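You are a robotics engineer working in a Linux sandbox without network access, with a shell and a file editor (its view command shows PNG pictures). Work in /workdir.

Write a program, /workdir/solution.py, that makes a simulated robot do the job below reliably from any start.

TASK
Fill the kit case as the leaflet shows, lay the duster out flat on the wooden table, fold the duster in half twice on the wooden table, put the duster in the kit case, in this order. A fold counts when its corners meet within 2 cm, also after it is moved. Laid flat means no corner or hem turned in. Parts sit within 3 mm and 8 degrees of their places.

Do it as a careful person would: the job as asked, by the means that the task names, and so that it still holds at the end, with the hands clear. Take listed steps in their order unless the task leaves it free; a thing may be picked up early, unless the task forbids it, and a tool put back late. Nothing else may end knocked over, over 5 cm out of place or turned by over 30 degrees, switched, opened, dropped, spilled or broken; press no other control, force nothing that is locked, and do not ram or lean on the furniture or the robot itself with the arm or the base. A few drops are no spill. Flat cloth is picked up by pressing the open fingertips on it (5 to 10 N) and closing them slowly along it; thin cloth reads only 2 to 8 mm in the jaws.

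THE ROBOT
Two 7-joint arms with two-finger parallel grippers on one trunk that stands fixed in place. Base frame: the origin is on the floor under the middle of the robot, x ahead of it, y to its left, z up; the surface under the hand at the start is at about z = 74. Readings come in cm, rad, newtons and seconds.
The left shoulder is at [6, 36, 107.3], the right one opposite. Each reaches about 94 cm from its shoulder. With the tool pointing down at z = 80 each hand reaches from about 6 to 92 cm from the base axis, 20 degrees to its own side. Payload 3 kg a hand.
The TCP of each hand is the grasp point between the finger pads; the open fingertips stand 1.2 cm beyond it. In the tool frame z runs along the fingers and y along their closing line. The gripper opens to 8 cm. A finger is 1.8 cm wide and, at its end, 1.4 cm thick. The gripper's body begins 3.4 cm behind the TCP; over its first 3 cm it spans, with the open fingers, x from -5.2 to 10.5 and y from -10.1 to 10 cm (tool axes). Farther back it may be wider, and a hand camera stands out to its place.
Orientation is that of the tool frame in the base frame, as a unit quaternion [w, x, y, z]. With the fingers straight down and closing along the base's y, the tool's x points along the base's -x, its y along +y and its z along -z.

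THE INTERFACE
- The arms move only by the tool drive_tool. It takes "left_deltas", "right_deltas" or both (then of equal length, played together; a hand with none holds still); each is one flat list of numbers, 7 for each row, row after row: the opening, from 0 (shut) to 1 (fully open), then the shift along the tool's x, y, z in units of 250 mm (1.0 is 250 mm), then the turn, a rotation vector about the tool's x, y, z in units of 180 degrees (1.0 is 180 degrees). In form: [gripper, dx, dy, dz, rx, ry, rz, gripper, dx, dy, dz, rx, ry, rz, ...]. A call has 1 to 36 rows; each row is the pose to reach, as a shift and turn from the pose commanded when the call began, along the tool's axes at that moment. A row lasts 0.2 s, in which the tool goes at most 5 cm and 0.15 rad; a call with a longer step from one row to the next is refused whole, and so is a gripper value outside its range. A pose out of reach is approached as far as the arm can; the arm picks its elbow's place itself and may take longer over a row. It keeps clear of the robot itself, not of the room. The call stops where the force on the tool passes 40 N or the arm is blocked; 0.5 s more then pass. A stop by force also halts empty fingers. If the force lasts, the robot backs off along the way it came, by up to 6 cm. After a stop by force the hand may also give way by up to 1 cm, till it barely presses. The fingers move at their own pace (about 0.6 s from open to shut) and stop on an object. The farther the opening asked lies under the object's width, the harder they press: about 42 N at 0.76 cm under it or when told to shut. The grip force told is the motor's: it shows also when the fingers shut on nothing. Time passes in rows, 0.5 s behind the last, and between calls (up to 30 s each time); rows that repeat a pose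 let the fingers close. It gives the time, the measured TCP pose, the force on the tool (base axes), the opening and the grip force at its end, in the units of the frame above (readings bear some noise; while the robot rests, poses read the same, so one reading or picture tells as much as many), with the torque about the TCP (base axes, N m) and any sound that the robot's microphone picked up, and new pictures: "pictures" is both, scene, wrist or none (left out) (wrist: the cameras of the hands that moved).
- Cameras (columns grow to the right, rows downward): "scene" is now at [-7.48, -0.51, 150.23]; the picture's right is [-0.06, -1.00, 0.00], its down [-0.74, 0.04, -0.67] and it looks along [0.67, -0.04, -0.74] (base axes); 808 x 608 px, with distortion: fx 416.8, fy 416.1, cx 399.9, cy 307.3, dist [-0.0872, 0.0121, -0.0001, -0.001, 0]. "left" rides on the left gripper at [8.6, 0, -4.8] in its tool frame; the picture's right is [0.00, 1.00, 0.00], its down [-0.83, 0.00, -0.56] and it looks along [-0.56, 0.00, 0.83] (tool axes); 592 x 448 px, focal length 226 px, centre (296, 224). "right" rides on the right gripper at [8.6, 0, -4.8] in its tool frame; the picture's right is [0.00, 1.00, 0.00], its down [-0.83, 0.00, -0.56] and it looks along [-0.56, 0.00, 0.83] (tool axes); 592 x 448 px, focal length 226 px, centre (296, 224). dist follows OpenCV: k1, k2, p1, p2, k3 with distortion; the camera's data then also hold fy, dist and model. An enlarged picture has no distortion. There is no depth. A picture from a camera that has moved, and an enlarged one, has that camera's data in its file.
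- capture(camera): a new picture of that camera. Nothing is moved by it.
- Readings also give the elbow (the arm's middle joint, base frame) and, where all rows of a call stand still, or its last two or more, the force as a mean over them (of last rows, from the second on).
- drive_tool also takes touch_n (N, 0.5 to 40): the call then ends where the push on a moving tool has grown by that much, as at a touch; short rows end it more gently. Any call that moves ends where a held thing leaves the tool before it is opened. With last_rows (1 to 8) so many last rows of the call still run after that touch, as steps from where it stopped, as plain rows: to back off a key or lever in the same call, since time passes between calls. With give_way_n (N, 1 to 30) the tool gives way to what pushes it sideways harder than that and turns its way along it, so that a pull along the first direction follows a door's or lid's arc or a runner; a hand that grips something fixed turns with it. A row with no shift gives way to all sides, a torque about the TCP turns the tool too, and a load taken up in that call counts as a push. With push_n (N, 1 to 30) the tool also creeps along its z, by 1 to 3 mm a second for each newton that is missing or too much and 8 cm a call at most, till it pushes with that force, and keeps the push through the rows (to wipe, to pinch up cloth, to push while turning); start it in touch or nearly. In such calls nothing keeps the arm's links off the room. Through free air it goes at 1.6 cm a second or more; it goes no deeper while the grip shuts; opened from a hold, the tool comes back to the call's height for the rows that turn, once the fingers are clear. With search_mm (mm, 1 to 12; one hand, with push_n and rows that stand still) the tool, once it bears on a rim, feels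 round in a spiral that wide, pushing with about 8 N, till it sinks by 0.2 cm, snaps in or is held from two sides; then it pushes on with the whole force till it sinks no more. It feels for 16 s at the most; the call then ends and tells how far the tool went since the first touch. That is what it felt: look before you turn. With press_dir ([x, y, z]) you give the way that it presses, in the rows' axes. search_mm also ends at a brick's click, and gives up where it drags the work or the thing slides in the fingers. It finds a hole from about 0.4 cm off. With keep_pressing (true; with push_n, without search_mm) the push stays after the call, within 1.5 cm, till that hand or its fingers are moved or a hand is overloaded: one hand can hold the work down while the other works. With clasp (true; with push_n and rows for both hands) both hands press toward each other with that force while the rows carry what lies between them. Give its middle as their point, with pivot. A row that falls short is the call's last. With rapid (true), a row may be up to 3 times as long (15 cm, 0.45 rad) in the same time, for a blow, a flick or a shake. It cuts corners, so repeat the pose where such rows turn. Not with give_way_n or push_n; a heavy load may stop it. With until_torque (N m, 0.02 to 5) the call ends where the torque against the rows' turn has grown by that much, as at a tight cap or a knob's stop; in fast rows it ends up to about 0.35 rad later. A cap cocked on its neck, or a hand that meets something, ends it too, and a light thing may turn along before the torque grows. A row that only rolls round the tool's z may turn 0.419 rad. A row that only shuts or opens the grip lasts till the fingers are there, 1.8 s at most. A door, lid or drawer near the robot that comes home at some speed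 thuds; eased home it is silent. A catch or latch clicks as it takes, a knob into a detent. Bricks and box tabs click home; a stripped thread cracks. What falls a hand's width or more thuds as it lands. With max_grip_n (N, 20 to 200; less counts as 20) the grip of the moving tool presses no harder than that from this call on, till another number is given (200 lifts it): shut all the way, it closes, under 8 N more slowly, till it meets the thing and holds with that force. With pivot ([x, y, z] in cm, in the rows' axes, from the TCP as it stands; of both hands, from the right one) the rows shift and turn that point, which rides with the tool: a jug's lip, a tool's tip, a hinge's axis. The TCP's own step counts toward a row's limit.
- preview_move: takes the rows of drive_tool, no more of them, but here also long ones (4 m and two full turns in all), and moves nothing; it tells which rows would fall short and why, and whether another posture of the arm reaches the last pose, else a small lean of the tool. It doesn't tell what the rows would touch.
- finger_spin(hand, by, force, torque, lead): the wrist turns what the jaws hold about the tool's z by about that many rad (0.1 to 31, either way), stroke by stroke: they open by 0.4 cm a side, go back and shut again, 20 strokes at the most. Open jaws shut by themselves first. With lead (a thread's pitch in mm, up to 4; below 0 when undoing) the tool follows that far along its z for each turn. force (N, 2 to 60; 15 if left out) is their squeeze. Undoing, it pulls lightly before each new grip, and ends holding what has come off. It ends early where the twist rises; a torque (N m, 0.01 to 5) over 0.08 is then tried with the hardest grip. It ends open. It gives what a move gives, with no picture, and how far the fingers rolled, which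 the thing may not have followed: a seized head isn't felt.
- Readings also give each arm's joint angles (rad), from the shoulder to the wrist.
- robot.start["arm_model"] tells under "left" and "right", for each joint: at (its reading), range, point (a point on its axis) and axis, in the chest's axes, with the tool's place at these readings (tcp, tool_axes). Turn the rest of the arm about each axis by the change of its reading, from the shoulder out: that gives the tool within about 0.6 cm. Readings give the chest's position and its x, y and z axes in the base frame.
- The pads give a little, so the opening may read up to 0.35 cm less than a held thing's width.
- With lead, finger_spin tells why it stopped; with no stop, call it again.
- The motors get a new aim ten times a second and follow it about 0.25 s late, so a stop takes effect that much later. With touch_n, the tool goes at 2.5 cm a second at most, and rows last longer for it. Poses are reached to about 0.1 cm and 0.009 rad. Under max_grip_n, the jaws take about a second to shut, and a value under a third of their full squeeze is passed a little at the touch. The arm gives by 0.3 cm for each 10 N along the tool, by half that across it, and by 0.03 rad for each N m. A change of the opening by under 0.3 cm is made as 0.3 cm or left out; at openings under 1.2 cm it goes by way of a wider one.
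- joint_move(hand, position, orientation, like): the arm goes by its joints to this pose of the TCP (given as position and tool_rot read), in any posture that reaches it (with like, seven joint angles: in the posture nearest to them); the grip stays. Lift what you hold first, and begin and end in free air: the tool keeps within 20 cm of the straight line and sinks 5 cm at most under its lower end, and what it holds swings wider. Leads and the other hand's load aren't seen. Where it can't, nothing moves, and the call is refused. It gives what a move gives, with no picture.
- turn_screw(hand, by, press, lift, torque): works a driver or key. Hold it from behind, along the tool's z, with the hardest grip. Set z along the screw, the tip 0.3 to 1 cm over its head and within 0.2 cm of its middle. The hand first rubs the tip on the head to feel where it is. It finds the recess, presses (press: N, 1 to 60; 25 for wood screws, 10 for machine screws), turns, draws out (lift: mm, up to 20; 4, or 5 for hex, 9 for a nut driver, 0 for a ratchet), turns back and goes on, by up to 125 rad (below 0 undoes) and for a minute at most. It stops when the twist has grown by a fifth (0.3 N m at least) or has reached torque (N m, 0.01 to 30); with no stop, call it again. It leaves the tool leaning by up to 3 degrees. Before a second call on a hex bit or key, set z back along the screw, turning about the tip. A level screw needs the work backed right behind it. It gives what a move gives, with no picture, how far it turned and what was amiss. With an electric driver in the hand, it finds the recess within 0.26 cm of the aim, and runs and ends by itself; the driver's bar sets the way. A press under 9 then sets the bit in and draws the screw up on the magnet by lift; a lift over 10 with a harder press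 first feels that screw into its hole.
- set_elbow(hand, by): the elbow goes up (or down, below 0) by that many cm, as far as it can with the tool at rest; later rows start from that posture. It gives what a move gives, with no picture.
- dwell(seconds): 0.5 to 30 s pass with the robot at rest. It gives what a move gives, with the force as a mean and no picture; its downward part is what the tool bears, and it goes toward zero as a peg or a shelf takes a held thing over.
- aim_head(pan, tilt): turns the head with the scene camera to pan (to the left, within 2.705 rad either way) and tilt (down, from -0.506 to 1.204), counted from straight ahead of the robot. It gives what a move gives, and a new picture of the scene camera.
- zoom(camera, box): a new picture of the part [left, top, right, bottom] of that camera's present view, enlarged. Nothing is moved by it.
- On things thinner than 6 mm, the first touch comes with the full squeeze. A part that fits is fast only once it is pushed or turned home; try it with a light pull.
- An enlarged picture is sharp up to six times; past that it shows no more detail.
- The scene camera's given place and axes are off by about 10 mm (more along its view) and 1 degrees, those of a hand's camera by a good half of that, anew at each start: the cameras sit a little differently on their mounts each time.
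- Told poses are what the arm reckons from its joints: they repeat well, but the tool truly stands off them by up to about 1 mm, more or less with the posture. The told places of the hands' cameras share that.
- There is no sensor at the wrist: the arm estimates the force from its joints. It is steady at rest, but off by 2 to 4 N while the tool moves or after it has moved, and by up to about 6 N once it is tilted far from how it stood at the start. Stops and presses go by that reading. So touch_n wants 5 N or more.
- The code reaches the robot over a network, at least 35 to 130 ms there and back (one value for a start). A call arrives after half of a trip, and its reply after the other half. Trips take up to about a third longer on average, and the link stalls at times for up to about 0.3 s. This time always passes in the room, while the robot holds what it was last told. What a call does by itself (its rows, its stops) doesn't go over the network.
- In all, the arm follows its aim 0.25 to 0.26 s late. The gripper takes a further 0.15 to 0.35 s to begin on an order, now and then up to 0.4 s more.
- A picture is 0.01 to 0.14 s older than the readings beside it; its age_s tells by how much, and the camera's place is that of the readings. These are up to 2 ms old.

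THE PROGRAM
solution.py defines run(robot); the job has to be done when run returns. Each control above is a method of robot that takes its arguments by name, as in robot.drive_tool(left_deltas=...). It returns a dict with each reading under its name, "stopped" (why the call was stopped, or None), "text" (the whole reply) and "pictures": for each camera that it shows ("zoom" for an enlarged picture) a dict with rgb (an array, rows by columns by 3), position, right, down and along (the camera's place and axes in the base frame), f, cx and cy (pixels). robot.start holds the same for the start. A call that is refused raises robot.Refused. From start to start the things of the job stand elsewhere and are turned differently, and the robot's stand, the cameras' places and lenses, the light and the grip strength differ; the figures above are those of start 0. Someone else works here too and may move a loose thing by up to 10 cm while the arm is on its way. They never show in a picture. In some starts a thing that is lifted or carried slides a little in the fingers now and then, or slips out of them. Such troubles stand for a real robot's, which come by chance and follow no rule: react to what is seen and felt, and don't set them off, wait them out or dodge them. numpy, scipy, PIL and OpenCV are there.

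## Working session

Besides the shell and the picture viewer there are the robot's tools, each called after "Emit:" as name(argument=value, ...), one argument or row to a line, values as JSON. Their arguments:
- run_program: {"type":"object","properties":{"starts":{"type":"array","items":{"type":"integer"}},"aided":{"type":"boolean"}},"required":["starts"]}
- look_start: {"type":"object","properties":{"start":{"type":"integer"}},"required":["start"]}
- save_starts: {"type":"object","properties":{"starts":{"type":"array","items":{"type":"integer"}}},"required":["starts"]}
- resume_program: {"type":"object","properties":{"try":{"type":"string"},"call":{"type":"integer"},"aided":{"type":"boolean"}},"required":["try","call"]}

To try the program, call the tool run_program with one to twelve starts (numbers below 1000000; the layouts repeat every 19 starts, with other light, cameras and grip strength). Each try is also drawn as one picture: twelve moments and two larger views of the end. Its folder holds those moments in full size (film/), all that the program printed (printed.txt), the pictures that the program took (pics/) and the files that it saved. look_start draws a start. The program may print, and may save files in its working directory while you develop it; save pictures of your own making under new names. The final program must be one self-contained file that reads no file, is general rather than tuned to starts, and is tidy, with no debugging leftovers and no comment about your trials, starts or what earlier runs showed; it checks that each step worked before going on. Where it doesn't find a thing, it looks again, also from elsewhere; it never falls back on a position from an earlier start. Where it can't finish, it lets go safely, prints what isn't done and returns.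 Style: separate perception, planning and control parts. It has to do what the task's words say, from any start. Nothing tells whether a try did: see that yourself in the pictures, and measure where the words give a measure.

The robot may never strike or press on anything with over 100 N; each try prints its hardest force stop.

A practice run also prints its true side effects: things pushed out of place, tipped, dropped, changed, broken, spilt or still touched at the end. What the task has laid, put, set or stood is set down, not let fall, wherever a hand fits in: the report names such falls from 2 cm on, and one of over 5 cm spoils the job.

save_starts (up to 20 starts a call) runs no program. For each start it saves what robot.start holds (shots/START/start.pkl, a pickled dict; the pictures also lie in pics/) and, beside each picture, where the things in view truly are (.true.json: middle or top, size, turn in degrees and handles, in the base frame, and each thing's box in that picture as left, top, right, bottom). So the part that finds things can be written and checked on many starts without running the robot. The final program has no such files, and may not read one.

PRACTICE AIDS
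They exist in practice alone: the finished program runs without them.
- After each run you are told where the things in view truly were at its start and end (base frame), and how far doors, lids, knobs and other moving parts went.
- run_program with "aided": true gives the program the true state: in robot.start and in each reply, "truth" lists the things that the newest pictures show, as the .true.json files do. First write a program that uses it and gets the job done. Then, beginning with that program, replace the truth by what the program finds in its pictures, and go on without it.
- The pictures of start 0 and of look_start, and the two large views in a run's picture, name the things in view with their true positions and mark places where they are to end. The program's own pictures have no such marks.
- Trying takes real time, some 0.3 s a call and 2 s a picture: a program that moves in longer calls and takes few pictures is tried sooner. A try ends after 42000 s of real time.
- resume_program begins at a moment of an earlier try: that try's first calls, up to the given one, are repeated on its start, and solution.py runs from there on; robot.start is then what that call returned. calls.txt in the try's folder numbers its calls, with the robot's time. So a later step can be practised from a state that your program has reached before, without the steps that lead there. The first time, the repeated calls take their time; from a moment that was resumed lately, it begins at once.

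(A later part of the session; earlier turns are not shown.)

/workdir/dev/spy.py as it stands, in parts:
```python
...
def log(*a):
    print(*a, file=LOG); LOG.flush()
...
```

Emit:
run_program(
  starts=[0,1,2,3,4,5,6,7,8,9,10,15],
  aided=true,
)

```text
start 0: the program ran to its end; ended at 916 s after 458 calls; force stops 1, the hardest at 40 N; side effects: none; picture: runs/067_start0/film.png
truly, at the start (base frame, cm): contact fluid bottle middle [50.6, -56.9, 78.3], turned -3.0 degrees; swab tube middle [69.2, -50.6, 78.3], turned 2.0 degrees; polish tin middle [42.2, -56.1, 76.8], turned 97.0 degrees; dust brush middle [64.4, -53.1, 77.8], turned -86.0 degrees; cleaning cartridge middle [83.7, -44.5, 77.3], turned -151.0 degrees; duster middle [63.3, 26.4, 76.1], its own corners [[58.1, 19.7, 74.2], [51.3, 28.1, 74.8], [67.1, 22.5, 79.4], [64.8, 20.5, 74.1]], 21% lying open; wooden table top [70.0, -6.5, 74.0], turned 90.0 degrees; kit case top [50.7, -34.0, 74.4], turned 90.0 degrees; leaflet middle [87.5, -15.6, 87.3], turned -93.0 degrees; kit case middle [55.0, -34.0, 76.0], turned -90.0 degrees
truly, at the end (base frame, cm): contact fluid bottle middle [50.6, -56.9, 78.3], turned -3.0 degrees; swab tube middle [69.2, -50.6, 78.3], turned 2.0 degrees; polish tin middle [42.2, -56.1, 76.8], turned 97.0 degrees; dust brush middle [64.4, -53.1, 77.8], turned -86.0 degrees; cleaning cartridge middle [83.7, -44.5, 77.3], turned -151.0 degrees; duster middle [58.2, -2.1, 74.5], its own corners [[48.3, -15.7, 74.7], [38.2, 8.3, 74.1], [69.0, 17.6, 74.2], [69.0, -15.1, 74.9]], 77% lying open; wooden table top [70.0, -6.5, 74.0], turned 90.0 degrees; kit case top [50.7, -34.0, 74.4], turned 90.0 degrees; leaflet middle [87.5, -15.6, 87.3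], turned -93.0 degrees; kit case middle [55.0, -34.0, 76.0], turned -90.0 degrees
unfinished time

start 1: the program ran to its end; ended at 876 s after 427 calls; force stops 0; side effects: none; picture: runs/067_start1/film.png
truly, at the start (base frame, cm): contact fluid bottle middle [61.5, -61.2, 78.3], turned -57.0 degrees; swab tube middle [52.5, -67.8, 78.3], turned -130.0 degrees; polish tin middle [45.0, -66.7, 76.8], turned 165.0 degrees; dust brush middle [52.0, -62.2, 77.8], turned -112.0 degrees; cleaning cartridge middle [63.4, -66.7, 77.3], turned -12.0 degrees; duster middle [62.5, 19.4, 76.2], its own corners [[62.4, 13.8, 74.1], [51.6, 16.0, 74.1], [65.2, 17.0, 79.5], [71.6, 14.5, 74.1]], 21% lying open; wooden table top [70.0, -16.5, 74.0], turned 90.0 degrees; kit case top [50.7, -44.0, 74.4], turned 90.0 degrees
truly, at the end (base frame, cm): contact fluid bottle middle [61.5, -61.2, 78.3], turned -57.0 degrees; swab tube middle [52.5, -67.8, 78.3], turned -130.0 degrees; polish tin middle [45.0, -66.7, 76.8], turned 165.0 degrees; dust brush middle [52.0, -62.2, 77.8], turned -112.0 degrees; cleaning cartridge middle [63.4, -66.7, 77.3], turned -12.0 degrees; duster middle [50.5, 2.4, 74.5], its own corners [[39.9, 7.4, 74.7], [42.4, 10.6, 74.1], [42.9, 10.2, 74.1], [43.1, 9.1, 74.6]], 27% lying open; wooden table top [70.0, -16.5, 74.0], turned 90.0 degrees; kit case top [50.7, -44.0, 74.4], turned 90.0 degrees; grey supply plug middle [56.0, 50.9, 74.6], turned -180.0 degrees
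done

start 2: the program ran to its end; ended at 1002 s after 471 calls; force stops 0; side effects: none; picture: runs/067_start2/film.png
truly, at the start (base frame, cm): contact fluid bottle middle [45.0, -57.0, 78.3], turned -132.0 degrees; swab tube middle [70.4, -60.9, 78.3], turned -67.0 degrees; polish tin middle [76.8, -51.9, 76.8], turned -117.0 degrees; dust brush middle [58.1, -61.4, 77.8], turned -55.0 degrees; cleaning cartridge middle [45.8, -64.0, 77.3], turned -150.0 degrees; duster middle [53.9, 13.9, 76.3], its own corners [[52.9, 7.3, 74.1], [42.3, 11.8, 74.1], [56.3, 11.0, 80.0], [65.8, 10.7, 74.1]], 21% lying open; wooden table top [65.0, -11.5, 74.0], turned 90.0 degrees; kit case top [45.7, -39.0, 74.4], turned 90.0 degrees; leaflet middle [78.6, -15.1, 87.3], turned -84.0 degrees; kit case middle [50.0, -39.0, 76.0], turned -90.0 degrees
truly, at the end (base frame, cm): contact fluid bottle middle [45.0, -57.0, 78.3], turned -132.0 degrees; swab tube middle [70.4, -60.9, 78.3], turned -67.0 degrees; polish tin middle [76.8, -51.9, 76.8], turned -117.0 degrees; dust brush middle [58.1, -61.4, 77.8], turned -55.0 degrees; cleaning cartridge middle [45.8, -64.0, 77.3], turned -150.0 degrees; duster middle [44.9, 2.1, 74.5], its own corners [[37.7, 9.6, 74.4], [37.6, 10.8, 74.5], [35.7, 9.8, 74.9], [35.8, 7.8, 74.4]], 28% lying open; wooden table top [65.0, -11.5, 74.0], turned 90.0 degrees; kit case top [45.7, -39.0, 74.4], turned 90.0 degrees
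done

start 3: the program ran to its end; ended at 934 s after 452 calls; force stops 0; side effects: none; picture: runs/067_start3/film.png
truly, at the start (base frame, cm): contact fluid bottle middle [63.5, -51.5, 78.3], turned -150.0 degrees; swab tube middle [58.4, -43.5, 78.3], turned -45.0 degrees; polish tin middle [91.9, -31.8, 76.8], turned -74.0 degrees; dust brush middle [57.1, -49.9, 77.8], turned -62.0 degrees; cleaning cartridge middle [48.5, -53.0, 77.3], turned 149.0 degrees; duster middle [61.0, 26.1, 76.1], its own corners [[58.7, 19.7, 74.1], [49.6, 27.2, 74.1], [65.3, 23.2, 79.4], [67.6, 18.2, 74.1]], 22% lying open; wooden table top [75.0, -1.5, 74.0], turned 90.0 degrees; kit case top [55.7, -29.0, 74.4], turned 90.0 degrees; kit case middle [60.0, -29.0, 76.0], turned -90.0 degrees
truly, at the end (base frame, cm): contact fluid bottle middle [63.5, -51.5, 78.3], turned -150.0 degrees; swab tube middle [58.4, -43.5, 78.3], turned -45.0 degrees; polish tin middle [91.9, -31.8, 76.8], turned -74.0 degrees; dust brush middle [57.1, -49.9, 77.8], turned -62.0 degrees; cleaning cartridge middle [48.5, -53.0, 77.3], turned 149.0 degrees; duster middle [58.3, 9.3, 75.6], its own corners [[62.5, 3.3, 76.6], [60.4, 4.6, 79.7], [57.9, 5.2, 77.5], [58.0, 13.4, 74.1]], 19% lying open; wooden table top [75.0, -1.5, 74.0], turned 90.0 degrees; kit case top [55.7, -29.0, 74.4], turned 90.0 degrees; kit case middle [60.0, -29.0, 76.0], turned -90.0 degrees
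done

start 4: the program ran to its end; ended at 912 s after 449 calls; force stops 3, the hardest at 55 N; side effects: none; picture: runs/067_start4/film.png
truly, at the start (base frame, cm): contact fluid bottle middle [46.1, -61.3, 78.3], turned -86.0 degrees; swab tube middle [65.8, -58.1, 78.3], turned 113.0 degrees; polish tin middle [38.8, -61.4, 76.8], turned 128.0 degrees; dust brush middle [46.2, -54.9, 77.8], turned -90.0 degrees; cleaning cartridge middle [74.5, -60.2, 77.3], turned 81.0 degrees; duster middle [58.6, 15.0, 75.9], its own corners [[55.3, 8.7, 74.1], [46.8, 16.4, 74.7], [61.1, 11.7, 78.4], [67.6, 7.0, 74.5]], 22% lying open; wooden table top [65.0, -11.5, 74.0], turned 90.0 degrees; kit case top [45.7, -39.0, 74.4], turned 90.0 degrees; leaflet middle [77.6, -9.7, 87.3], turned -90.0 degrees; kit case middle [50.0, -39.0, 76.0], turned -90.0 degrees
truly, at the end (base frame, cm): contact fluid bottle middle [46.1, -61.3, 78.3], turned -86.0 degrees; swab tube middle [65.8, -58.1, 78.3], turned 113.0 degrees; polish tin middle [38.8, -61.4, 76.8], turned 128.0 degrees; dust brush middle [46.2, -54.9, 77.8], turned -90.0 degrees; cleaning cartridge middle [74.5, -60.2, 77.3], turned 81.0 degrees; duster middle [42.8, -3.0, 74.9], its own corners [[60.9, 2.4, 74.1], [51.4, -9.7, 74.5], [42.0, -14.1, 74.7], [40.2, 12.8, 74.8]], 46% lying open; wooden table top [65.0, -11.5, 74.0], turned 90.0 degrees; kit case top [45.7, -39.0, 74.4], turned 90.0 degrees; kit case middle [50.0, -39.0, 76.0], turned -90.0 degrees; leaflet middle [77.6, -9.8, 87.3], turned -90.0 degrees
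unfinished time

start 5: the program ran to its end; ended at 907 s after 451 calls; force stops 0; side effects: none; picture: runs/067_start5/film.png
truly, at the start (base frame, cm): contact fluid bottle middle [42.9, -75.0, 78.3], turned 29.0 degrees; swab tube middle [37.5, -67.2, 78.3], turned -101.0 degrees; polish tin middle [79.7, -67.6, 76.8], turned -94.0 degrees; dust brush middle [48.9, -69.4, 77.8], turned -101.0 degrees; cleaning cartridge middle [69.4, -71.5, 77.3], turned -70.0 degrees; duster middle [59.5, 15.6, 76.4], its own corners [[56.2, 10.4, 74.1], [48.2, 18.0, 74.1], [62.5, 12.9, 80.1], [63.0, 8.5, 74.1]], 20% lying open; wooden table top [65.0, -21.5, 74.0], turned 90.0 degrees; kit case top [45.7, -49.0, 74.4], turned 90.0 degrees
truly, at the end (base frame, cm): contact fluid bottle middle [42.9, -75.0, 78.3], turned 29.0 degrees; swab tube middle [37.5, -67.2, 78.3], turned -101.0 degrees; polish tin middle [79.7, -67.6, 76.8], turned -94.0 degrees; dust brush middle [48.9, -69.4, 77.8], turned -101.0 degrees; cleaning cartridge middle [69.4, -71.5, 77.3], turned -70.0 degrees; duster middle [45.9, -2.8, 74.5], its own corners [[36.1, 18.8, 76.2], [61.9, 4.2, 74.1], [49.7, -25.8, 74.1], [51.6, -6.5, 74.2]], 65% lying open; wooden table top [65.0, -21.5, 74.0], turned 90.0 degrees; kit case top [45.7, -49.0, 74.4], turned 90.0 degrees; grey supply plug middle [51.0, 45.9, 74.6], turned -180.0 degrees; grey supply plug middle [61.0, 43.9, 74.6], turned -180.0 degrees; kit case middle [50.0, -49.0, 76.0], turned -90.0 degrees; white phono plug middle [56.0, 55.0, 74.6], turned -180.0 degrees; red phono plug middle [46.0, 59.0, 74.6], turned -180.0 degrees
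unfinished time

start 6: the program ran to its end; ended at 910 s after 469 calls; force stops 0; side effects: none; picture: runs/067_start6/film.png
truly, at the start (base frame, cm): contact fluid bottle middle [81.4, -53.9, 78.3], turned -150.0 degrees; swab tube middle [53.0, -52.8, 78.3], turned 63.0 degrees; polish tin middle [65.0, -51.5, 76.8], turned -90.0 degrees; dust brush middle [59.9, -44.9, 77.8], turned -106.0 degrees; cleaning cartridge middle [81.2, -42.0, 77.3], turned 61.0 degrees; duster middle [69.0, 32.7, 76.3], its own corners [[65.5, 28.8, 74.4], [56.9, 30.0, 74.6], [72.0, 30.8, 79.5], [80.8, 29.2, 74.1]], 22% lying open; wooden table top [75.0, -1.5, 74.0], turned 90.0 degrees; kit case top [55.7, -29.0, 74.4], turned 90.0 degrees; kit case middle [60.0, -29.0, 76.0], turned -90.0 degrees; leaflet middle [92.5, -11.2, 87.3], turned -92.0 degrees
truly, at the end (base frame, cm): contact fluid bottle middle [81.4, -53.9, 78.3], turned -150.0 degrees; swab tube middle [53.0, -52.8, 78.3], turned 63.0 degrees; polish tin middle [65.0, -51.5, 76.8], turned -90.0 degrees; dust brush middle [59.9, -44.9, 77.8], turned -106.0 degrees; cleaning cartridge middle [81.2, -42.0, 77.3], turned 61.0 degrees; duster middle [50.2, 6.1, 75.4], its own corners [[65.2, 6.9, 74.5], [46.1, -10.2, 74.1], [57.5, 3.7, 74.7], [51.8, 18.8, 74.1]], 35% lying open; wooden table top [75.0, -1.5, 74.0], turned 90.0 degrees; kit case top [55.7, -29.0, 74.4], turned 90.0 degrees; kit case middle [60.0, -29.0, 76.0], turned -90.0 degrees; leaflet middle [92.5, -11.2, 87.3], turned -92.0 degrees
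unfinished time

start 7: the program ran to its end; ended at 904 s after 448 calls; force stops 0; side effects: none; picture: runs/067_start7/film.png
truly, at the start (base frame, cm): contact fluid bottle middle [87.7, -38.9, 78.3], turned 146.0 degrees; swab tube middle [84.2, -49.2, 78.3], turned 1.0 degrees; polish tin middle [84.4, -56.4, 76.8], turned 124.0 degrees; dust brush middle [65.5, -50.1, 77.8], turned -85.0 degrees; cleaning cartridge middle [68.4, -58.9, 77.3], turned -150.0 degrees; duster middle [76.7, 29.7, 76.1], its own corners [[73.7, 25.4, 74.1], [65.5, 32.1, 74.1], [76.0, 27.1, 79.3], [83.0, 18.0, 74.1]], 24% lying open; wooden table top [80.0, -6.5, 74.0], turned 90.0 degrees; kit case top [60.7, -34.0, 74.4], turned 90.0 degrees; kit case middle [65.0, -34.0, 76.0], turned -90.0 degrees
truly, at the end (base frame, cm): contact fluid bottle middle [87.7, -38.9, 78.3], turned 146.0 degrees; swab tube middle [84.2, -49.2, 78.3], turned 1.0 degrees; polish tin middle [84.4, -56.4, 76.8], turned 124.0 degrees; dust brush middle [65.5, -50.1, 77.8], turned -85.0 degrees; cleaning cartridge middle [68.4, -58.9, 77.3], turned -150.0 degrees; duster middle [69.8, -0.5, 74.5], its own corners [[58.5, -20.2, 74.7], [83.2, -12.6, 74.1], [80.9, 15.2, 74.1], [52.1, 12.7, 74.1]], 80% lying open; wooden table top [80.0, -6.5, 74.0], turned 90.0 degrees; kit case top [60.7, -34.0, 74.4], turned 90.0 degrees; leaflet middle [99.6, -8.0, 87.3], turned -87.0 degrees; kit case middle [65.0, -34.0, 76.0], turned -90.0 degrees
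unfinished time

start 8: the program ran to its end; ended at 900 s after 506 calls; force stops 2, the hardest at 62 N; side effects: none; picture: runs/067_start8/film.png
truly, at the start (base frame, cm): contact fluid bottle middle [61.4, -52.0, 78.3], turned 59.0 degrees; swab tube middle [69.1, -49.1, 78.3], turned -98.0 degrees; polish tin middle [75.4, -35.1, 76.8], turned -173.0 degrees; dust brush middle [47.6, -47.9, 77.8], turned -123.0 degrees; cleaning cartridge middle [37.8, -46.7, 77.3], turned -95.0 degrees; duster middle [61.7, 25.6, 76.2], its own corners [[57.2, 21.5, 74.1], [50.8, 31.9, 74.1], [62.4, 22.9, 78.6], [67.3, 16.1, 74.1]], 23% lying open; wooden table top [65.0, -1.5, 74.0], turned 90.0 degrees; kit case top [45.7, -29.0, 74.4], turned 90.0 degrees; kit case middle [50.0, -29.0, 76.0], turned -90.0 degrees; leaflet middle [82.7, -3.2, 87.3], turned -85.0 degrees
truly, at the end (base frame, cm): contact fluid bottle middle [61.4, -52.0, 78.3], turned 59.0 degrees; swab tube middle [69.1, -49.1, 78.3], turned -98.0 degrees; polish tin middle [75.4, -35.1, 76.8], turned -173.0 degrees; dust brush middle [47.6, -47.9, 77.8], turned -123.0 degrees; cleaning cartridge middle [37.8, -46.7, 77.3], turned -95.0 degrees; duster middle [46.8, 4.1, 74.6], its own corners [[37.2, 12.3, 74.1], [38.3, 12.6, 74.2], [39.4, 8.5, 74.1], [37.5, 8.8, 74.1]], 28% lying open; wooden table top [65.0, -1.5, 74.0], turned 90.0 degrees; kit case top [45.7, -29.0, 74.4], turned 90.0 degrees
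done

start 9: the program ran to its end; ended at 923 s after 493 calls; force stops 0; side effects: none; picture: runs/067_start9/film.png
truly, at the start (base frame, cm): contact fluid bottle middle [84.0, -58.7, 78.3], turned 156.0 degrees; swab tube middle [80.0, -47.0, 78.3], turned -41.0 degrees; polish tin middle [80.8, -40.2, 76.8], turned -7.0 degrees; dust brush middle [71.0, -48.4, 77.8], turned -66.0 degrees; cleaning cartridge middle [54.0, -55.4, 77.3], turned 122.0 degrees; duster middle [62.0, 27.8, 76.2], its own corners [[60.0, 21.7, 74.1], [50.9, 27.5, 74.5], [62.5, 25.3, 80.5], [67.3, 19.5, 74.1]], 22% lying open; wooden table top [75.0, -6.5, 74.0], turned 90.0 degrees; kit case top [55.7, -34.0, 74.4], turned 90.0 degrees; kit case middle [60.0, -34.0, 76.0], turned -90.0 degrees
truly, at the end (base frame, cm): contact fluid bottle middle [84.0, -58.7, 78.3], turned 156.0 degrees; swab tube middle [80.0, -47.0, 78.3], turned -41.0 degrees; polish tin middle [80.8, -40.2, 76.8], turned -7.0 degrees; dust brush middle [71.0, -48.4, 77.8], turned -66.0 degrees; cleaning cartridge middle [54.0, -55.4, 77.3], turned 122.0 degrees; duster middle [60.9, 4.8, 74.2], its own corners [[44.1, -12.2, 74.5], [77.4, -11.3, 75.3], [76.8, 22.2, 74.1], [44.8, 21.0, 74.1]], 98% lying open; wooden table top [75.0, -6.5, 74.0], turned 90.0 degrees; kit case top [55.7, -34.0, 74.4], turned 90.0 degrees; kit case middle [60.0, -34.0, 76.0], turned -90.0 degrees; grey supply plug middle [61.0, 60.9, 74.6], turned -180.0 degrees
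unfinished time

start 10: the program ran to its end; ended at 937 s after 466 calls; force stops 0; side effects: none; picture: runs/067_start10/film.png
truly, at the start (base frame, cm): contact fluid bottle middle [69.7, -52.5, 78.3], turned 113.0 degrees; swab tube middle [63.2, -48.7, 78.3], turned -24.0 degrees; polish tin middle [41.2, -57.0, 76.8], turned -98.0 degrees; dust brush middle [67.6, -57.3, 77.8], turned -67.0 degrees; cleaning cartridge middle [41.7, -49.4, 77.3], turned 80.0 degrees; duster middle [55.6, 30.5, 76.0], its own corners [[54.5, 21.9, 74.1], [44.4, 28.0, 74.1], [55.9, 27.4, 78.2], [63.0, 23.5, 74.1]], 22% lying open; wooden table top [70.0, -6.5, 74.0], turned 90.0 degrees; kit case top [50.7, -34.0, 74.4], turned 90.0 degrees; kit case middle [55.0, -34.0, 76.0], turned -90.0 degrees
truly, at the end (base frame, cm): contact fluid bottle middle [69.7, -52.5, 78.3], turned 113.0 degrees; swab tube middle [63.2, -48.7, 78.3], turned -24.0 degrees; polish tin middle [41.2, -57.0, 76.8], turned -98.0 degrees; dust brush middle [67.6, -57.3, 77.8], turned -67.0 degrees; cleaning cartridge middle [41.7, -49.4, 77.3], turned 80.0 degrees; duster middle [55.6, 11.2, 74.5], its own corners [[38.7, -4.6, 74.1], [42.3, 14.0, 75.0], [73.4, 23.1, 74.1], [71.0, -1.4, 74.4]], 70% lying open; wooden table top [70.0, -6.5, 74.0], turned 90.0 degrees; kit case top [50.7, -34.0, 74.4], turned 90.0 degrees; leaflet middle [87.6, -26.6, 87.3], turned -79.0 degrees; kit case middle [55.0, -34.0, 76.0], turned -90.0 degrees; grey supply plug middle [66.0, 58.9, 74.6], turned -180.0 degrees
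unfinished time

start 15: the program ran to its end; ended at 934 s after 426 calls; force stops 3, the hardest at 45 N; side effects: none; picture: runs/067_start15/film.png
truly, at the start (base frame, cm): contact fluid bottle middle [69.9, -41.8, 78.3], turned 125.0 degrees; swab tube middle [64.2, -39.6, 78.3], turned 54.0 degrees; polish tin middle [51.5, -57.0, 76.8], turned -15.0 degrees; dust brush middle [43.1, -51.0, 77.8], turned -65.0 degrees; cleaning cartridge middle [33.4, -51.1, 77.3], turned -24.0 degrees; duster middle [54.4, 27.2, 76.1], its own corners [[51.0, 23.1, 74.1], [42.4, 29.6, 74.1], [59.0, 24.9, 78.6], [62.6, 19.3, 74.1]], 23% lying open; wooden table top [60.0, -6.5, 74.0], turned 90.0 degrees; kit case top [40.7, -34.0, 74.4], turned 90.0 degrees; leaflet middle [75.6, -5.7, 87.3], turned -80.0 degrees; kit case middle [45.0, -34.0, 76.0], turned -90.0 degrees
truly, at the end (base frame, cm): contact fluid bottle middle [69.9, -41.8, 78.3], turned 125.0 degrees; swab tube middle [64.2, -39.6, 78.3], turned 54.0 degrees; polish tin middle [51.5, -57.0, 76.8], turned -15.0 degrees; dust brush middle [43.1, -51.0, 77.8], turned -65.0 degrees; cleaning cartridge middle [33.4, -51.1, 77.3], turned -24.0 degrees; duster middle [52.3, 7.1, 74.6], its own corners [[58.5, -15.3, 74.9], [42.0, 6.0, 74.2], [61.2, 26.1, 75.2], [38.4, 8.9, 75.3]], 46% lying open; wooden table top [60.0, -6.5, 74.0], turned 90.0 degrees; kit case top [40.7, -34.0, 74.4], turned 90.0 degrees; leaflet middle [77.7, -6.0, 87.3], turned -85.0 degrees; kit case middle [45.0, -34.0, 76.0], turned -90.0 degrees; grey supply plug middle [56.0, 58.9, 74.6], turned -180.0 degrees; grey supply plug middle [46.0, 60.9, 74.6], turned -180.0 degrees
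unfinished time
```

```bash
cd /workdir; cat > dev/seq.py <<'EOF'
import glob,re,sys
for d in sorted(glob.glob(f'runs/{sys.argv[1]}_*'),key=lambda d:int(d.split('start')[1].split('_')[0])):
    out=[]
    for l in open(d+'/log.txt'):
        m=re.match(r'LOOK (\d+) (\S+) t (\S+) .* area (\d+) short (\S+)',l)
        if m: out.append({'toward':'t','away':'a','smooth':'s','drag':'D','fold1':'F','fold2':'G','stow':'S'}.get(m[2],'')+m[4]+(f'/{m[5]}' if int(m[4])>1055 else '')+(f'@{float(m[3]):.0f}' if m[2]=='fold1' else ''))
        elif l.startswith('CARRYFAIL'): out.append('CF')
        elif l.startswith('NOPINCH'): out.append('NP')
        elif l.startswith('LEAN'): out.append('L'+l.split()[1])
        elif l.startswith('PINCH fold2'): out.append('('+','.join(re.findall(r"': ([\d.]+)",l))+')')
        elif l.startswith('SCOOP'): out.append('sc'+l.split()[2])
        elif l.startswith('CLOSE'): out.append('{'+l.split()[1][:2]+' %.1f}'%max(map(float,re.search(r'\[([^\]]*)\]',l)[1].split())))
        elif l.startswith('Traceback'): out.append('CRASH')
    print(d.split('start')[1]+':',' '.join(out))
EOF
python dev/seq.py 067; python dev/signed.py 067
```

```text
0: 218 D327 t413 a308 a297 D405 t463 a929 t983 s1091/2.0 s1100/2.0 CF a259 D319 t453 a847 a914 t914 a925 a985 s1041 s1046 a877
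1: 212 D299 t567 D322 t703 a850 t849 a939 a985 s1075/1.3 s1071/1.2 a957 CF a247 D427 t444 a965 a1025 s1086/0.7 F552@809 L54 (0.37,0.44) G296 {ta 4.1}
2: 223 D328 t436 a420 t743 a838 a967 t832 t638 t682 D481 t592 a730 t773 NP a773 a924 a856 a967 a989 s1095/0.3 F556@935 L45 (0.44,0.31) G303 {ta 3.5}
3: 222 D479 t451 a431 a672 a666 a785 a793 t675 a839 t843 a782 a900 t943 a892 t623 a995 s1099/0.3 F557@809 L36 (0.52,0.38) G287 {ta 12.5} S282 S279 sc0.36 S199
4: 243 D330 t537 a867 a911 NP a918 a797 a881 t933 t695 t801 D329 t470 t768 a970 t905 a1018 s1018 a923 a898 NP a897 a919
5: 201 D515 t358 a725 a1031 s1088/0.4 F558@271 L54 (0.36,0.27) G285 {ta 1.3} S273 sc0.42 S279 {tr 1.5} D187 D304 t384 a360 t425 t431 D325 t420 a480 a479 D387
6: 236 D454 t440 a863 NP a863 a779 a785 D405 t575 a810 a995 s1091/0.4 F555@503 L45 (0.42,0.38) G280 {ta 1.3} S273 sc0.42 S271 {tr 1.3} D370 t211 D380 t325 a366 t360 D315
7: 252 D377 t398 a1024 s1095/0.5 F560@237 L54 (0.4,0.33) G303 {ta 3.9} D489 t490 a654 a583 NP a510 D317 t408 a975 s1077/0.8 s1084/0.9 a943 a908 a820 a814
8: 245 D363 t690 a1039 s1073/1.3 s1059/2.0 a944 NP a944 a903 NP a879 NP a878 t1036 a1053 s1105/0.3 F534@512 L54 (0.38,0.67) G291 {ta 5.8} D337 t489 a868 a1029 s1096/0.8 s1104/0.4 F555@825 L45 (0.45,1.25) (0.38) G309 {ta 4.4}
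9: 224 D450 t303 a358 a346 D428 t447 D463 t550 a910 a991 s1073/1.0 s1084/1.0 a948 a933 a887 NP a885 a902 NP a902 a891 CF a242 D322 t634 a999
10: 231 D367 t416 a735 t829 a867 NP a867 NP t867 D385 t510 a767 a1039 s1097/0.3 F556@511 L36 (0.4,0.32) G331 {ta 5.2} D313 t355 a568 a543 a510 t567 D289 t359
15: 235 D386 t451 t630 D368 t371 a688 t789 a822 a796 a801 D431 t497 NP a497 a796 a893 NP a893 a909 t943 a918 CF a431
067_start1 short 0.7 len L,R 33.4 33.1 fold1 far-near L [-0.7 -0.2  0.1] R [ 0.2 -0.1 -0.1]
      fold2 FL[0.3 1.3 0.1] NL[0.8 0.9 0.1] FR[-2.2 -1.9  0.7] NR[ 1.  -0.2  0.6]
067_start2 short 0.3 len L,R 32.8 33.0 fold1 far-near L [-0.7 -0.5 -0.3] R [ 0.  -0.9 -0.2]
      fold2 FL[-0.9 -1.7  0.4] NL[1.  0.1 0.4] FR[-1.   0.3  0.9] NR[0.9 1.3 0.5]
067_start3 short 0.3 len L,R 33.1 33.3 fold1 far-near L [-0.6  0.8 -0.6] R [-1.1  0.3 -0.6]
      fold2 FL[-2.5  2.   0.3] NL[ 6.8 -6.2  0.1] FR[-2.5  2.1  0.5] NR[-1.7  2.2  0.9]
067_start5 short 0.4 len L,R 33.4 33.1 fold1 far-near L [-1.6 -0.6 -0.5] R [-1.  -0.5 -0.6]
      fold2 FL[-0.3  0.1  0.2] NL[ 0.6 -0.3  0.1] FR[-0.6  0.1  0.3] NR[0.2 0.  1.1]
067_start6 short 0.4 len L,R 32.9 33.5 fold1 far-near L [-0.7  0.4  0. ] R [-2.4 -0.2 -0.2]
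      fold2 FL[-0.1  0.4  0.2] NL[0.4 0.2 0.1] FR[-0.3  0.2  0.4] NR[-0.1 -0.8  0.8]
067_start7 short 0.5 len L,R 32.9 33.3 fold1 far-near L [-1.2  1.1 -1.3] R [-1.2  0.  -0.7]
      fold2 FL[-1.4  1.3  0.1] NL[1.8 1.3 0.1] FR[-0.2 -1.1  0.9] NR[-0.2 -1.6  1.8]
067_start8 short 0.3 len L,R 33.6 33.4 fold1 far-near L [-0.3 -0.1  0. ] R [-0.9 -0.6 -0.3]
      fold2 FL[0.9 1.  0.1] NL[1.9 0.8 0.2] FR[-3.1 -2.1  0.6] NR[0.2 0.3 0.1]
067_start8 short 0.4 len L,R 33.7 33.3 fold1 far-near L [-0.8 -0.1 -0.2] R [-0.6  0.  -0.2]
      fold2 FL[-0.6 -1.8  0.1] NL[ 1.3 -2.1  0.1] FR[-0.9  1.8  0.1] NR[0.2 2.  0.2]
067_start10 short 0.3 len L,R 33.3 33.6 fold1 far-near L [-0.4  0.3 -0.2] R [-0.3 -0.8 -0.4]
      fold2 FL[ 0.5 -0.9  0.3] NL[ 0.7 -1.4  0.1] FR[-2.9 -0.1  0.1] NR[1.7 2.3 0.1]
```

```bash
cd /workdir && cat > dev/strip.py <<'EOF'
import glob,sys,cv2,numpy as np
# strip.py RUN size cols start:first-last ...
run,S,cols=sys.argv[1],int(sys.argv[2]),int(sys.argv[3]); ims=[]
for a in sys.argv[4:]:
    st,r=a.split(':'); lo,hi=map(int,r.split('-'))
    for k in range(lo,hi+1):
        f=glob.glob(f'runs/{run}_start{st}/top_{k:02d}_*')
        if f: im=cv2.resize(cv2.imread(f[0]),(S,S),interpolation=cv2.INTER_AREA); cv2.putText(im,f"{st}/{f[0].split('top_')[1][:-4]}",(3,S-5),0,.45,(255,255,255),1); ims.append(im)
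    while len(ims)%cols: ims.append(ims[0]*0)
cv2.imwrite('v/a.png',np.vstack([np.hstack(ims[k:k+cols]) for k in range(0,len(ims),cols)]))
EOF
python dev/strip.py 067 250 8 4:4-11 9:10-17 8:4-11 15:13-20 3:5-12
```

```text
(no output)
```

View /workdir/v/a.png

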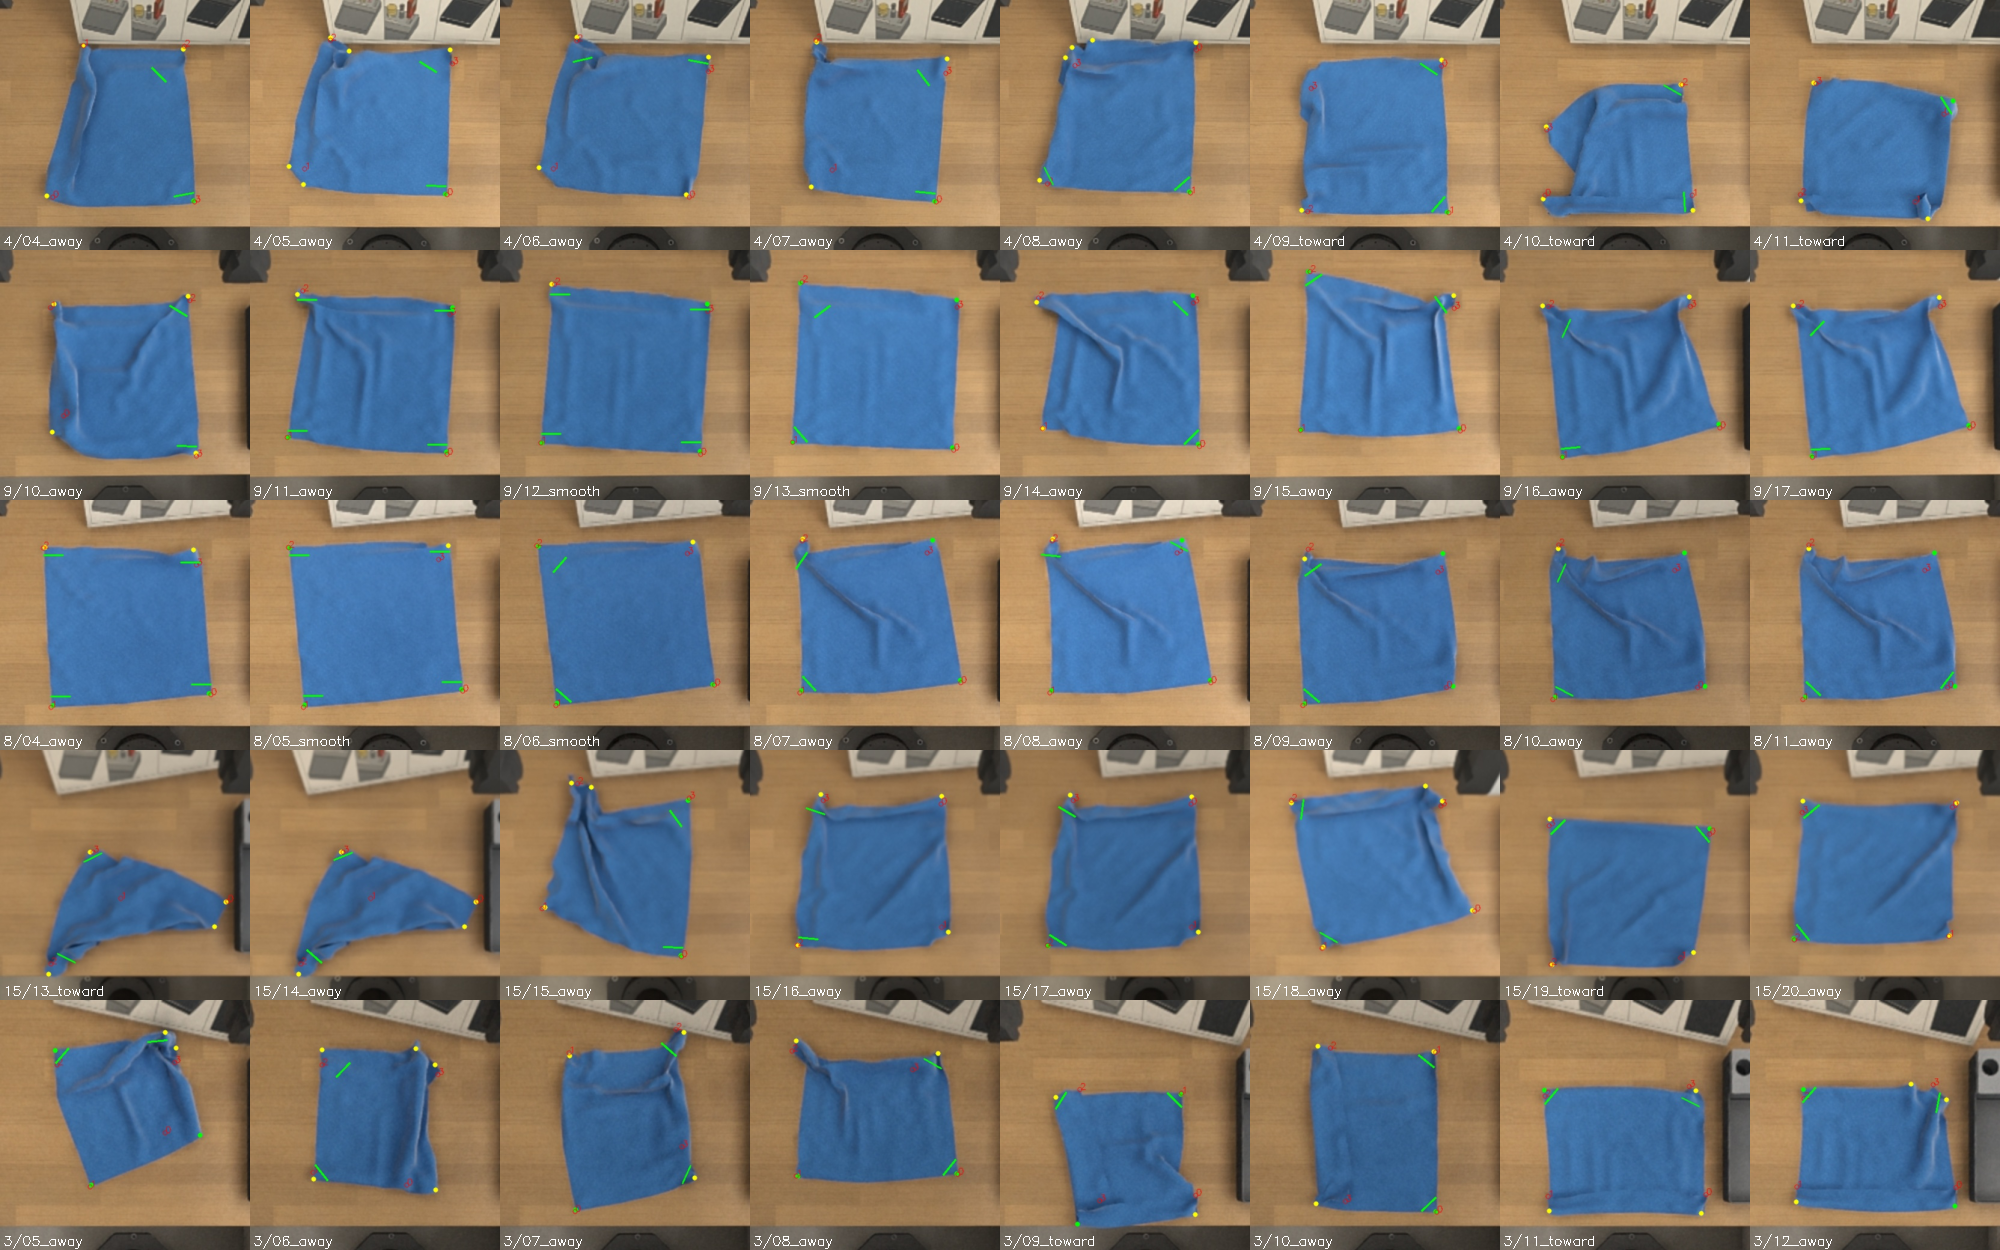

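```bash
cd /workdir && cat dev/t_ph.py | head -30; python - <<'EOF'
import glob,re,ast,numpy as np
np.set_printoptions(precision=1,suppress=True,linewidth=220,floatmode='fixed',sign=' ')
for d in sorted(glob.glob('runs/066_*')):
    order=None;pos={}
    for l in open(d+'/log.txt'):
        for h,p in re.findall(r'\b([lr]) \[([^\]]*)\] a=',l): pos[h]=np.array(p.split(),float)
        if l.startswith('LOOK'):
            tag=l.split()[2]; c=np.array(ast.literal_eval(re.search(r'\((\[\[.*\]\]), ',l)[1]))
            if not tag.startswith('fold'):
                mid=c.mean(0); names={(p[0]>mid[0],p[1]>mid[1]):i for i,p in enumerate(c)}
                if len(names)==4: order=[names[k] for k in((0,1),(1,1),(1,0),(0,0))]
            elif tag=='fold2' and lean: print('   end   ',*(c[order]-[*c[order].mean(0)[:2],74])); lean=None
        elif l.startswith('LEAN'): lean=l.strip(); print(d[5:],lean,' order NL FL FR NR')
        elif l.startswith('  AT') and l.split()[1] in('f2hang','rolled','laid'):
            c=np.array(ast.literal_eval(re.search(r'\[\[.*\]\]',l)[0])); print('   %-6s'%l.split()[1],*(c[order]-pos['l']))
EOF
```

```text
import sys,glob,re,ast,numpy as np
np.set_printoptions(precision=1,suppress=True,linewidth=200,sign=' ')
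for run in sys.argv[1:]:
  for d in sorted(glob.glob(f'runs/{run}_*'),key=lambda d:int(d.split('start')[1].split('_')[0])):
    order=None
    for l in open(d+'/log.txt'):
        if l.startswith('LOOK'):
            tag=l.split()[2]; m=re.search(r'\((\[\[.*\]\]), ([\d.]+)',l)
            if not m: continue
            c=np.array(ast.literal_eval(m[1]))
            if not tag.startswith(('fold','stow')):
                mid=c.mean(0); names={(p[0]>mid[0],p[1]>mid[1]):i for i,p in enumerate(c)}
                order=[names[k] for k in ((0,1),(1,1),(1,0),(0,0))] if len(names)==4 else None; continue
            if order: print(f'   {tag:8s}' if tag!='fold1' else d[5:]+' L'+l.split()[1],*(['L',c[order[1]]-c[order[0]],'R',c[order[2]]-c[order[3]]] if tag=='fold1' else [c[i]-[*c[order[0]][:2],74] for i in order[1:]]))
        elif l.startswith('LEAN'): lean=l.strip()
        elif l.startswith('  AT') and order and l.split()[1] in('f2hang','rolled','laid'):
            c=np.array(ast.literal_eval(re.search(r'\[\[.*\]\]',l)[0])); print(f'   {l.split()[1]:8s}',*[c[i]-c[order[0]] for i in order[1:]],l.split(']]')[1].strip(), lean if 'hang' in l else '')
066_start11 LEAN 0  order NL FL FR NR
   f2hang [  1.5  -0.7 -14.8] [  0.8   0.4 -15.3] [  0.0  -0.1 -15.2] [ -1.1  -0.1 -14.9]
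   rolled [  2.5  -0.7 -14.6] [  1.8   0.4 -15.2] [  0.9  -0.1 -15.1] [ -0.2  -0.1 -14.9]
   laid   [-10.6   0.9  -1.9] [-10.9   0.6  -0.8] [-12.3   0.2  -1.9] [-12.7   0.3  -0.8]
   end    [ 1.0  0.5  0.1] [ 0.7  0.2  1.3] [-0.6 -0.3  0.1] [-1.1 -0.2  1.2]
066_start12 LEAN 0  order NL FL FR NR
   f2hang [  2.0   3.5 -12.6] [  1.5   2.1 -17.2] [ -1.2   1.2 -14.7] [ -2.0  -0.0 -14.7]
   rolled [  2.5   3.5 -12.9] [  1.7   2.5 -17.1] [ -0.7   1.5 -14.8] [ -1.6   0.4 -14.6]
   laid   [-9.7  4.2 -1.9] [-14.8   2.9  -1.3] [-13.1   1.9  -1.3] [-13.1   1.0  -0.8]
   end    [ 3.1  1.8  0.1] [-2.2  0.4  0.7] [-0.4 -0.6  0.7] [-0.4 -1.5  1.2]
066_start13 LEAN 0  order NL FL FR NR
   f2hang [  1.5   0.3 -14.5] [  1.5   0.7 -15.0] [ -0.2   2.7 -14.3] [ -3.1   1.5 -13.5]
   rolled [  1.8   0.4 -14.5] [  1.8   0.9 -14.8] [ -0.1   3.0 -14.1] [ -2.8   1.2 -12.9]
   laid   [-6.4 -2.9 -2.0] [-12.7   1.1  -2.0] [-12.3   3.4  -1.6] [-11.9   2.8  -0.7]
   end    [ 4.2 -4.3  0.1] [-1.8  0.1  0.1] [-1.5  2.3  0.6] [-1.0  1.9  1.2]
066_start13 LEAN 45  order NL FL FR NR
   f2hang [  2.5   0.8 -14.4] [  1.9   1.1 -14.8] [  0.5   1.1 -14.8] [ -2.8   0.6 -13.5]
   rolled [  1.4   1.1 -14.1] [  0.7   1.3 -14.2] [ -0.6   0.8 -14.4] [ -2.5   0.8 -12.6]
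   laid   [-12.8   0.8  -2.0] [-13.0   1.1  -1.8] [-13.2   0.8  -1.3] [-12.3   0.7  -1.3]
   end    [ 0.1 -0.0  0.1] [-0.1  0.3  0.3] [-0.4 -0.0  0.8] [ 0.4 -0.2  0.8]
066_start15 LEAN 45  order NL FL FR NR
   f2hang [ -0.2  -0.1 -14.5] [  3.6  -6.5 -17.2] [ -3.1 -12.8 -16.5] [ -1.5  -0.8 -15.7]
   rolled [ -1.0   0.6 -14.1] [  2.2  -9.0 -17.2] [ -2.0 -11.8 -21.0] [ -1.5  -2.0 -15.3]
   laid   [-12.3  -0.2  -1.8] [-18.0 -10.6  -1.8] [-20.1 -12.5  -1.4] [-14.1  -2.0  -1.8]
   end    [ 4.2  6.0  0.1] [-2.0 -4.2  0.1] [-4.3 -6.2  0.5] [ 2.2  4.3  0.1]
066_start17 LEAN 45  order NL FL FR NR
   f2hang [  0.9   0.4 -15.5] [  1.7   1.5 -17.0] [ -1.4   0.4 -14.7] [ -2.8  -0.5 -14.2]
   rolled [ -1.4   0.6 -15.5] [ -1.5   1.1 -17.0] [ -3.7   0.8 -13.5] [ -5.2   0.3 -12.5]
   laid   [-13.0   1.2  -1.4] [-15.4   1.1  -2.0] [-12.8   0.8  -1.3] [-12.0   0.0   0.5]
   end    [ 0.3  0.4  0.8] [-2.2  0.2  0.2] [ 0.5  0.0  0.8] [ 1.5 -0.6  2.5]
066_start2 LEAN 0  order NL FL FR NR
   f2hang [  1.9   0.7 -14.1] [  2.0   1.2 -14.8] [ -2.6  -0.8 -11.9] [  0.5   3.4 -14.0]
   rolled [  1.7   0.6 -14.1] [  1.8   1.2 -14.8] [ -2.3  -1.1 -12.3] [ -0.3   3.8 -14.2]
   laid   [-11.1  -0.8  -1.7] [-11.6  -1.4  -1.7] [-12.7  -1.3  -0.6] [-12.6   4.5  -1.9]
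   end    [ 0.9 -1.0  0.3] [ 0.4 -1.7  0.3] [-0.7 -1.6  1.3] [-0.6  4.2  0.1]
066_start3 LEAN 45  order NL FL FR NR
   f2hang [  1.0   0.2 -14.3] [  1.0   0.7 -14.7] [ -1.9   2.0 -14.5] [ -3.6   1.0 -13.9]
   rolled [ -0.5  -0.1 -14.3] [ -0.5   0.5 -14.5] [ -1.4   1.5 -13.8] [ -3.6   0.9 -12.6]
   laid   [-12.6   0.3  -2.0] [-13.0   0.8  -1.8] [-12.6   2.3  -2.0] [-12.3   1.6  -0.4]
   end    [ 0.1 -0.9  0.1] [-0.4 -0.4  0.3] [-0.0  1.1  0.1] [ 0.4  0.4  1.7]
066_start4 LEAN 45  order NL FL FR NR
   f2hang [  1.1   0.9 -14.7] [  0.6   0.9 -15.1] [ -0.6   1.2 -15.2] [ -1.9   0.8 -14.6]
   rolled [  0.8   0.5 -14.3] [  0.3   0.7 -14.5] [ -0.9   0.5 -14.8] [ -2.7   0.9 -13.4]
   laid   [-12.5   0.5  -2.3] [-12.8   0.7  -2.2] [-13.8   0.3  -2.3] [-12.8   0.6  -1.8]
   end    [ 0.5  0.0  0.1] [ 0.2  0.2  0.2] [-0.8 -0.2  0.1] [ 0.2  0.0  0.6]
066_start5 LEAN 0  order NL FL FR NR
   f2hang [  1.2   0.8 -14.2] [ -0.2   1.3 -14.9] [ -1.2  -1.0 -16.6] [ -1.8   0.5 -14.6]
   rolled [  1.7   1.3 -13.6] [ -0.3   1.5 -14.8] [ -1.2  -0.8 -16.7] [ -1.8   0.8 -14.5]
   laid   [-7.1  0.3 -1.8] [-12.0   1.6  -1.7] [-14.1  -0.1  -1.8] [-12.3   1.1  -1.3]
   end    [ 4.4 -0.8  0.1] [-0.6  1.1  0.2] [-2.7 -0.6  0.1] [-1.1  0.3  0.5]
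066_start5 LEAN 0  order NL FL FR NR
   f2hang [  1.1   2.1 -14.4] [  0.1   2.3 -14.8] [ -1.2   3.1 -14.6] [ -1.2   2.0 -13.5]
   rolled [  1.0   2.2 -14.8] [ -0.9   2.4 -15.0] [ -1.7   3.4 -14.2] [ -1.6   2.0 -13.5]
   laid   [-8.6  2.3 -2.2] [-12.8   2.4  -2.2] [-12.9   3.3  -1.8] [-12.7   2.3  -1.7]
   end    [ 3.3 -0.3  0.1] [-0.9 -0.1  0.2] [-1.2  0.7  0.5] [-1.0 -0.3  0.6]
066_start6 LEAN 0  order NL FL FR NR
   f2hang [  1.6   0.5 -14.5] [  0.8   0.6 -14.8] [ -1.3   1.1 -14.7] [ -3.0   1.2 -13.2]
   rolled [  2.1   0.4 -14.5] [  1.2   0.5 -14.8] [ -0.8   1.1 -14.7] [ -2.6   1.3 -13.1]
   laid   [-11.8   0.6  -2.1] [-13.2   0.5  -2.1] [-13.6   1.2  -1.7] [-12.9   1.0  -1.6]
   end    [ 0.9 -0.3  0.1] [-0.4 -0.4  0.1] [-0.7  0.4  0.5] [ 0.0  0.2  0.6]
```

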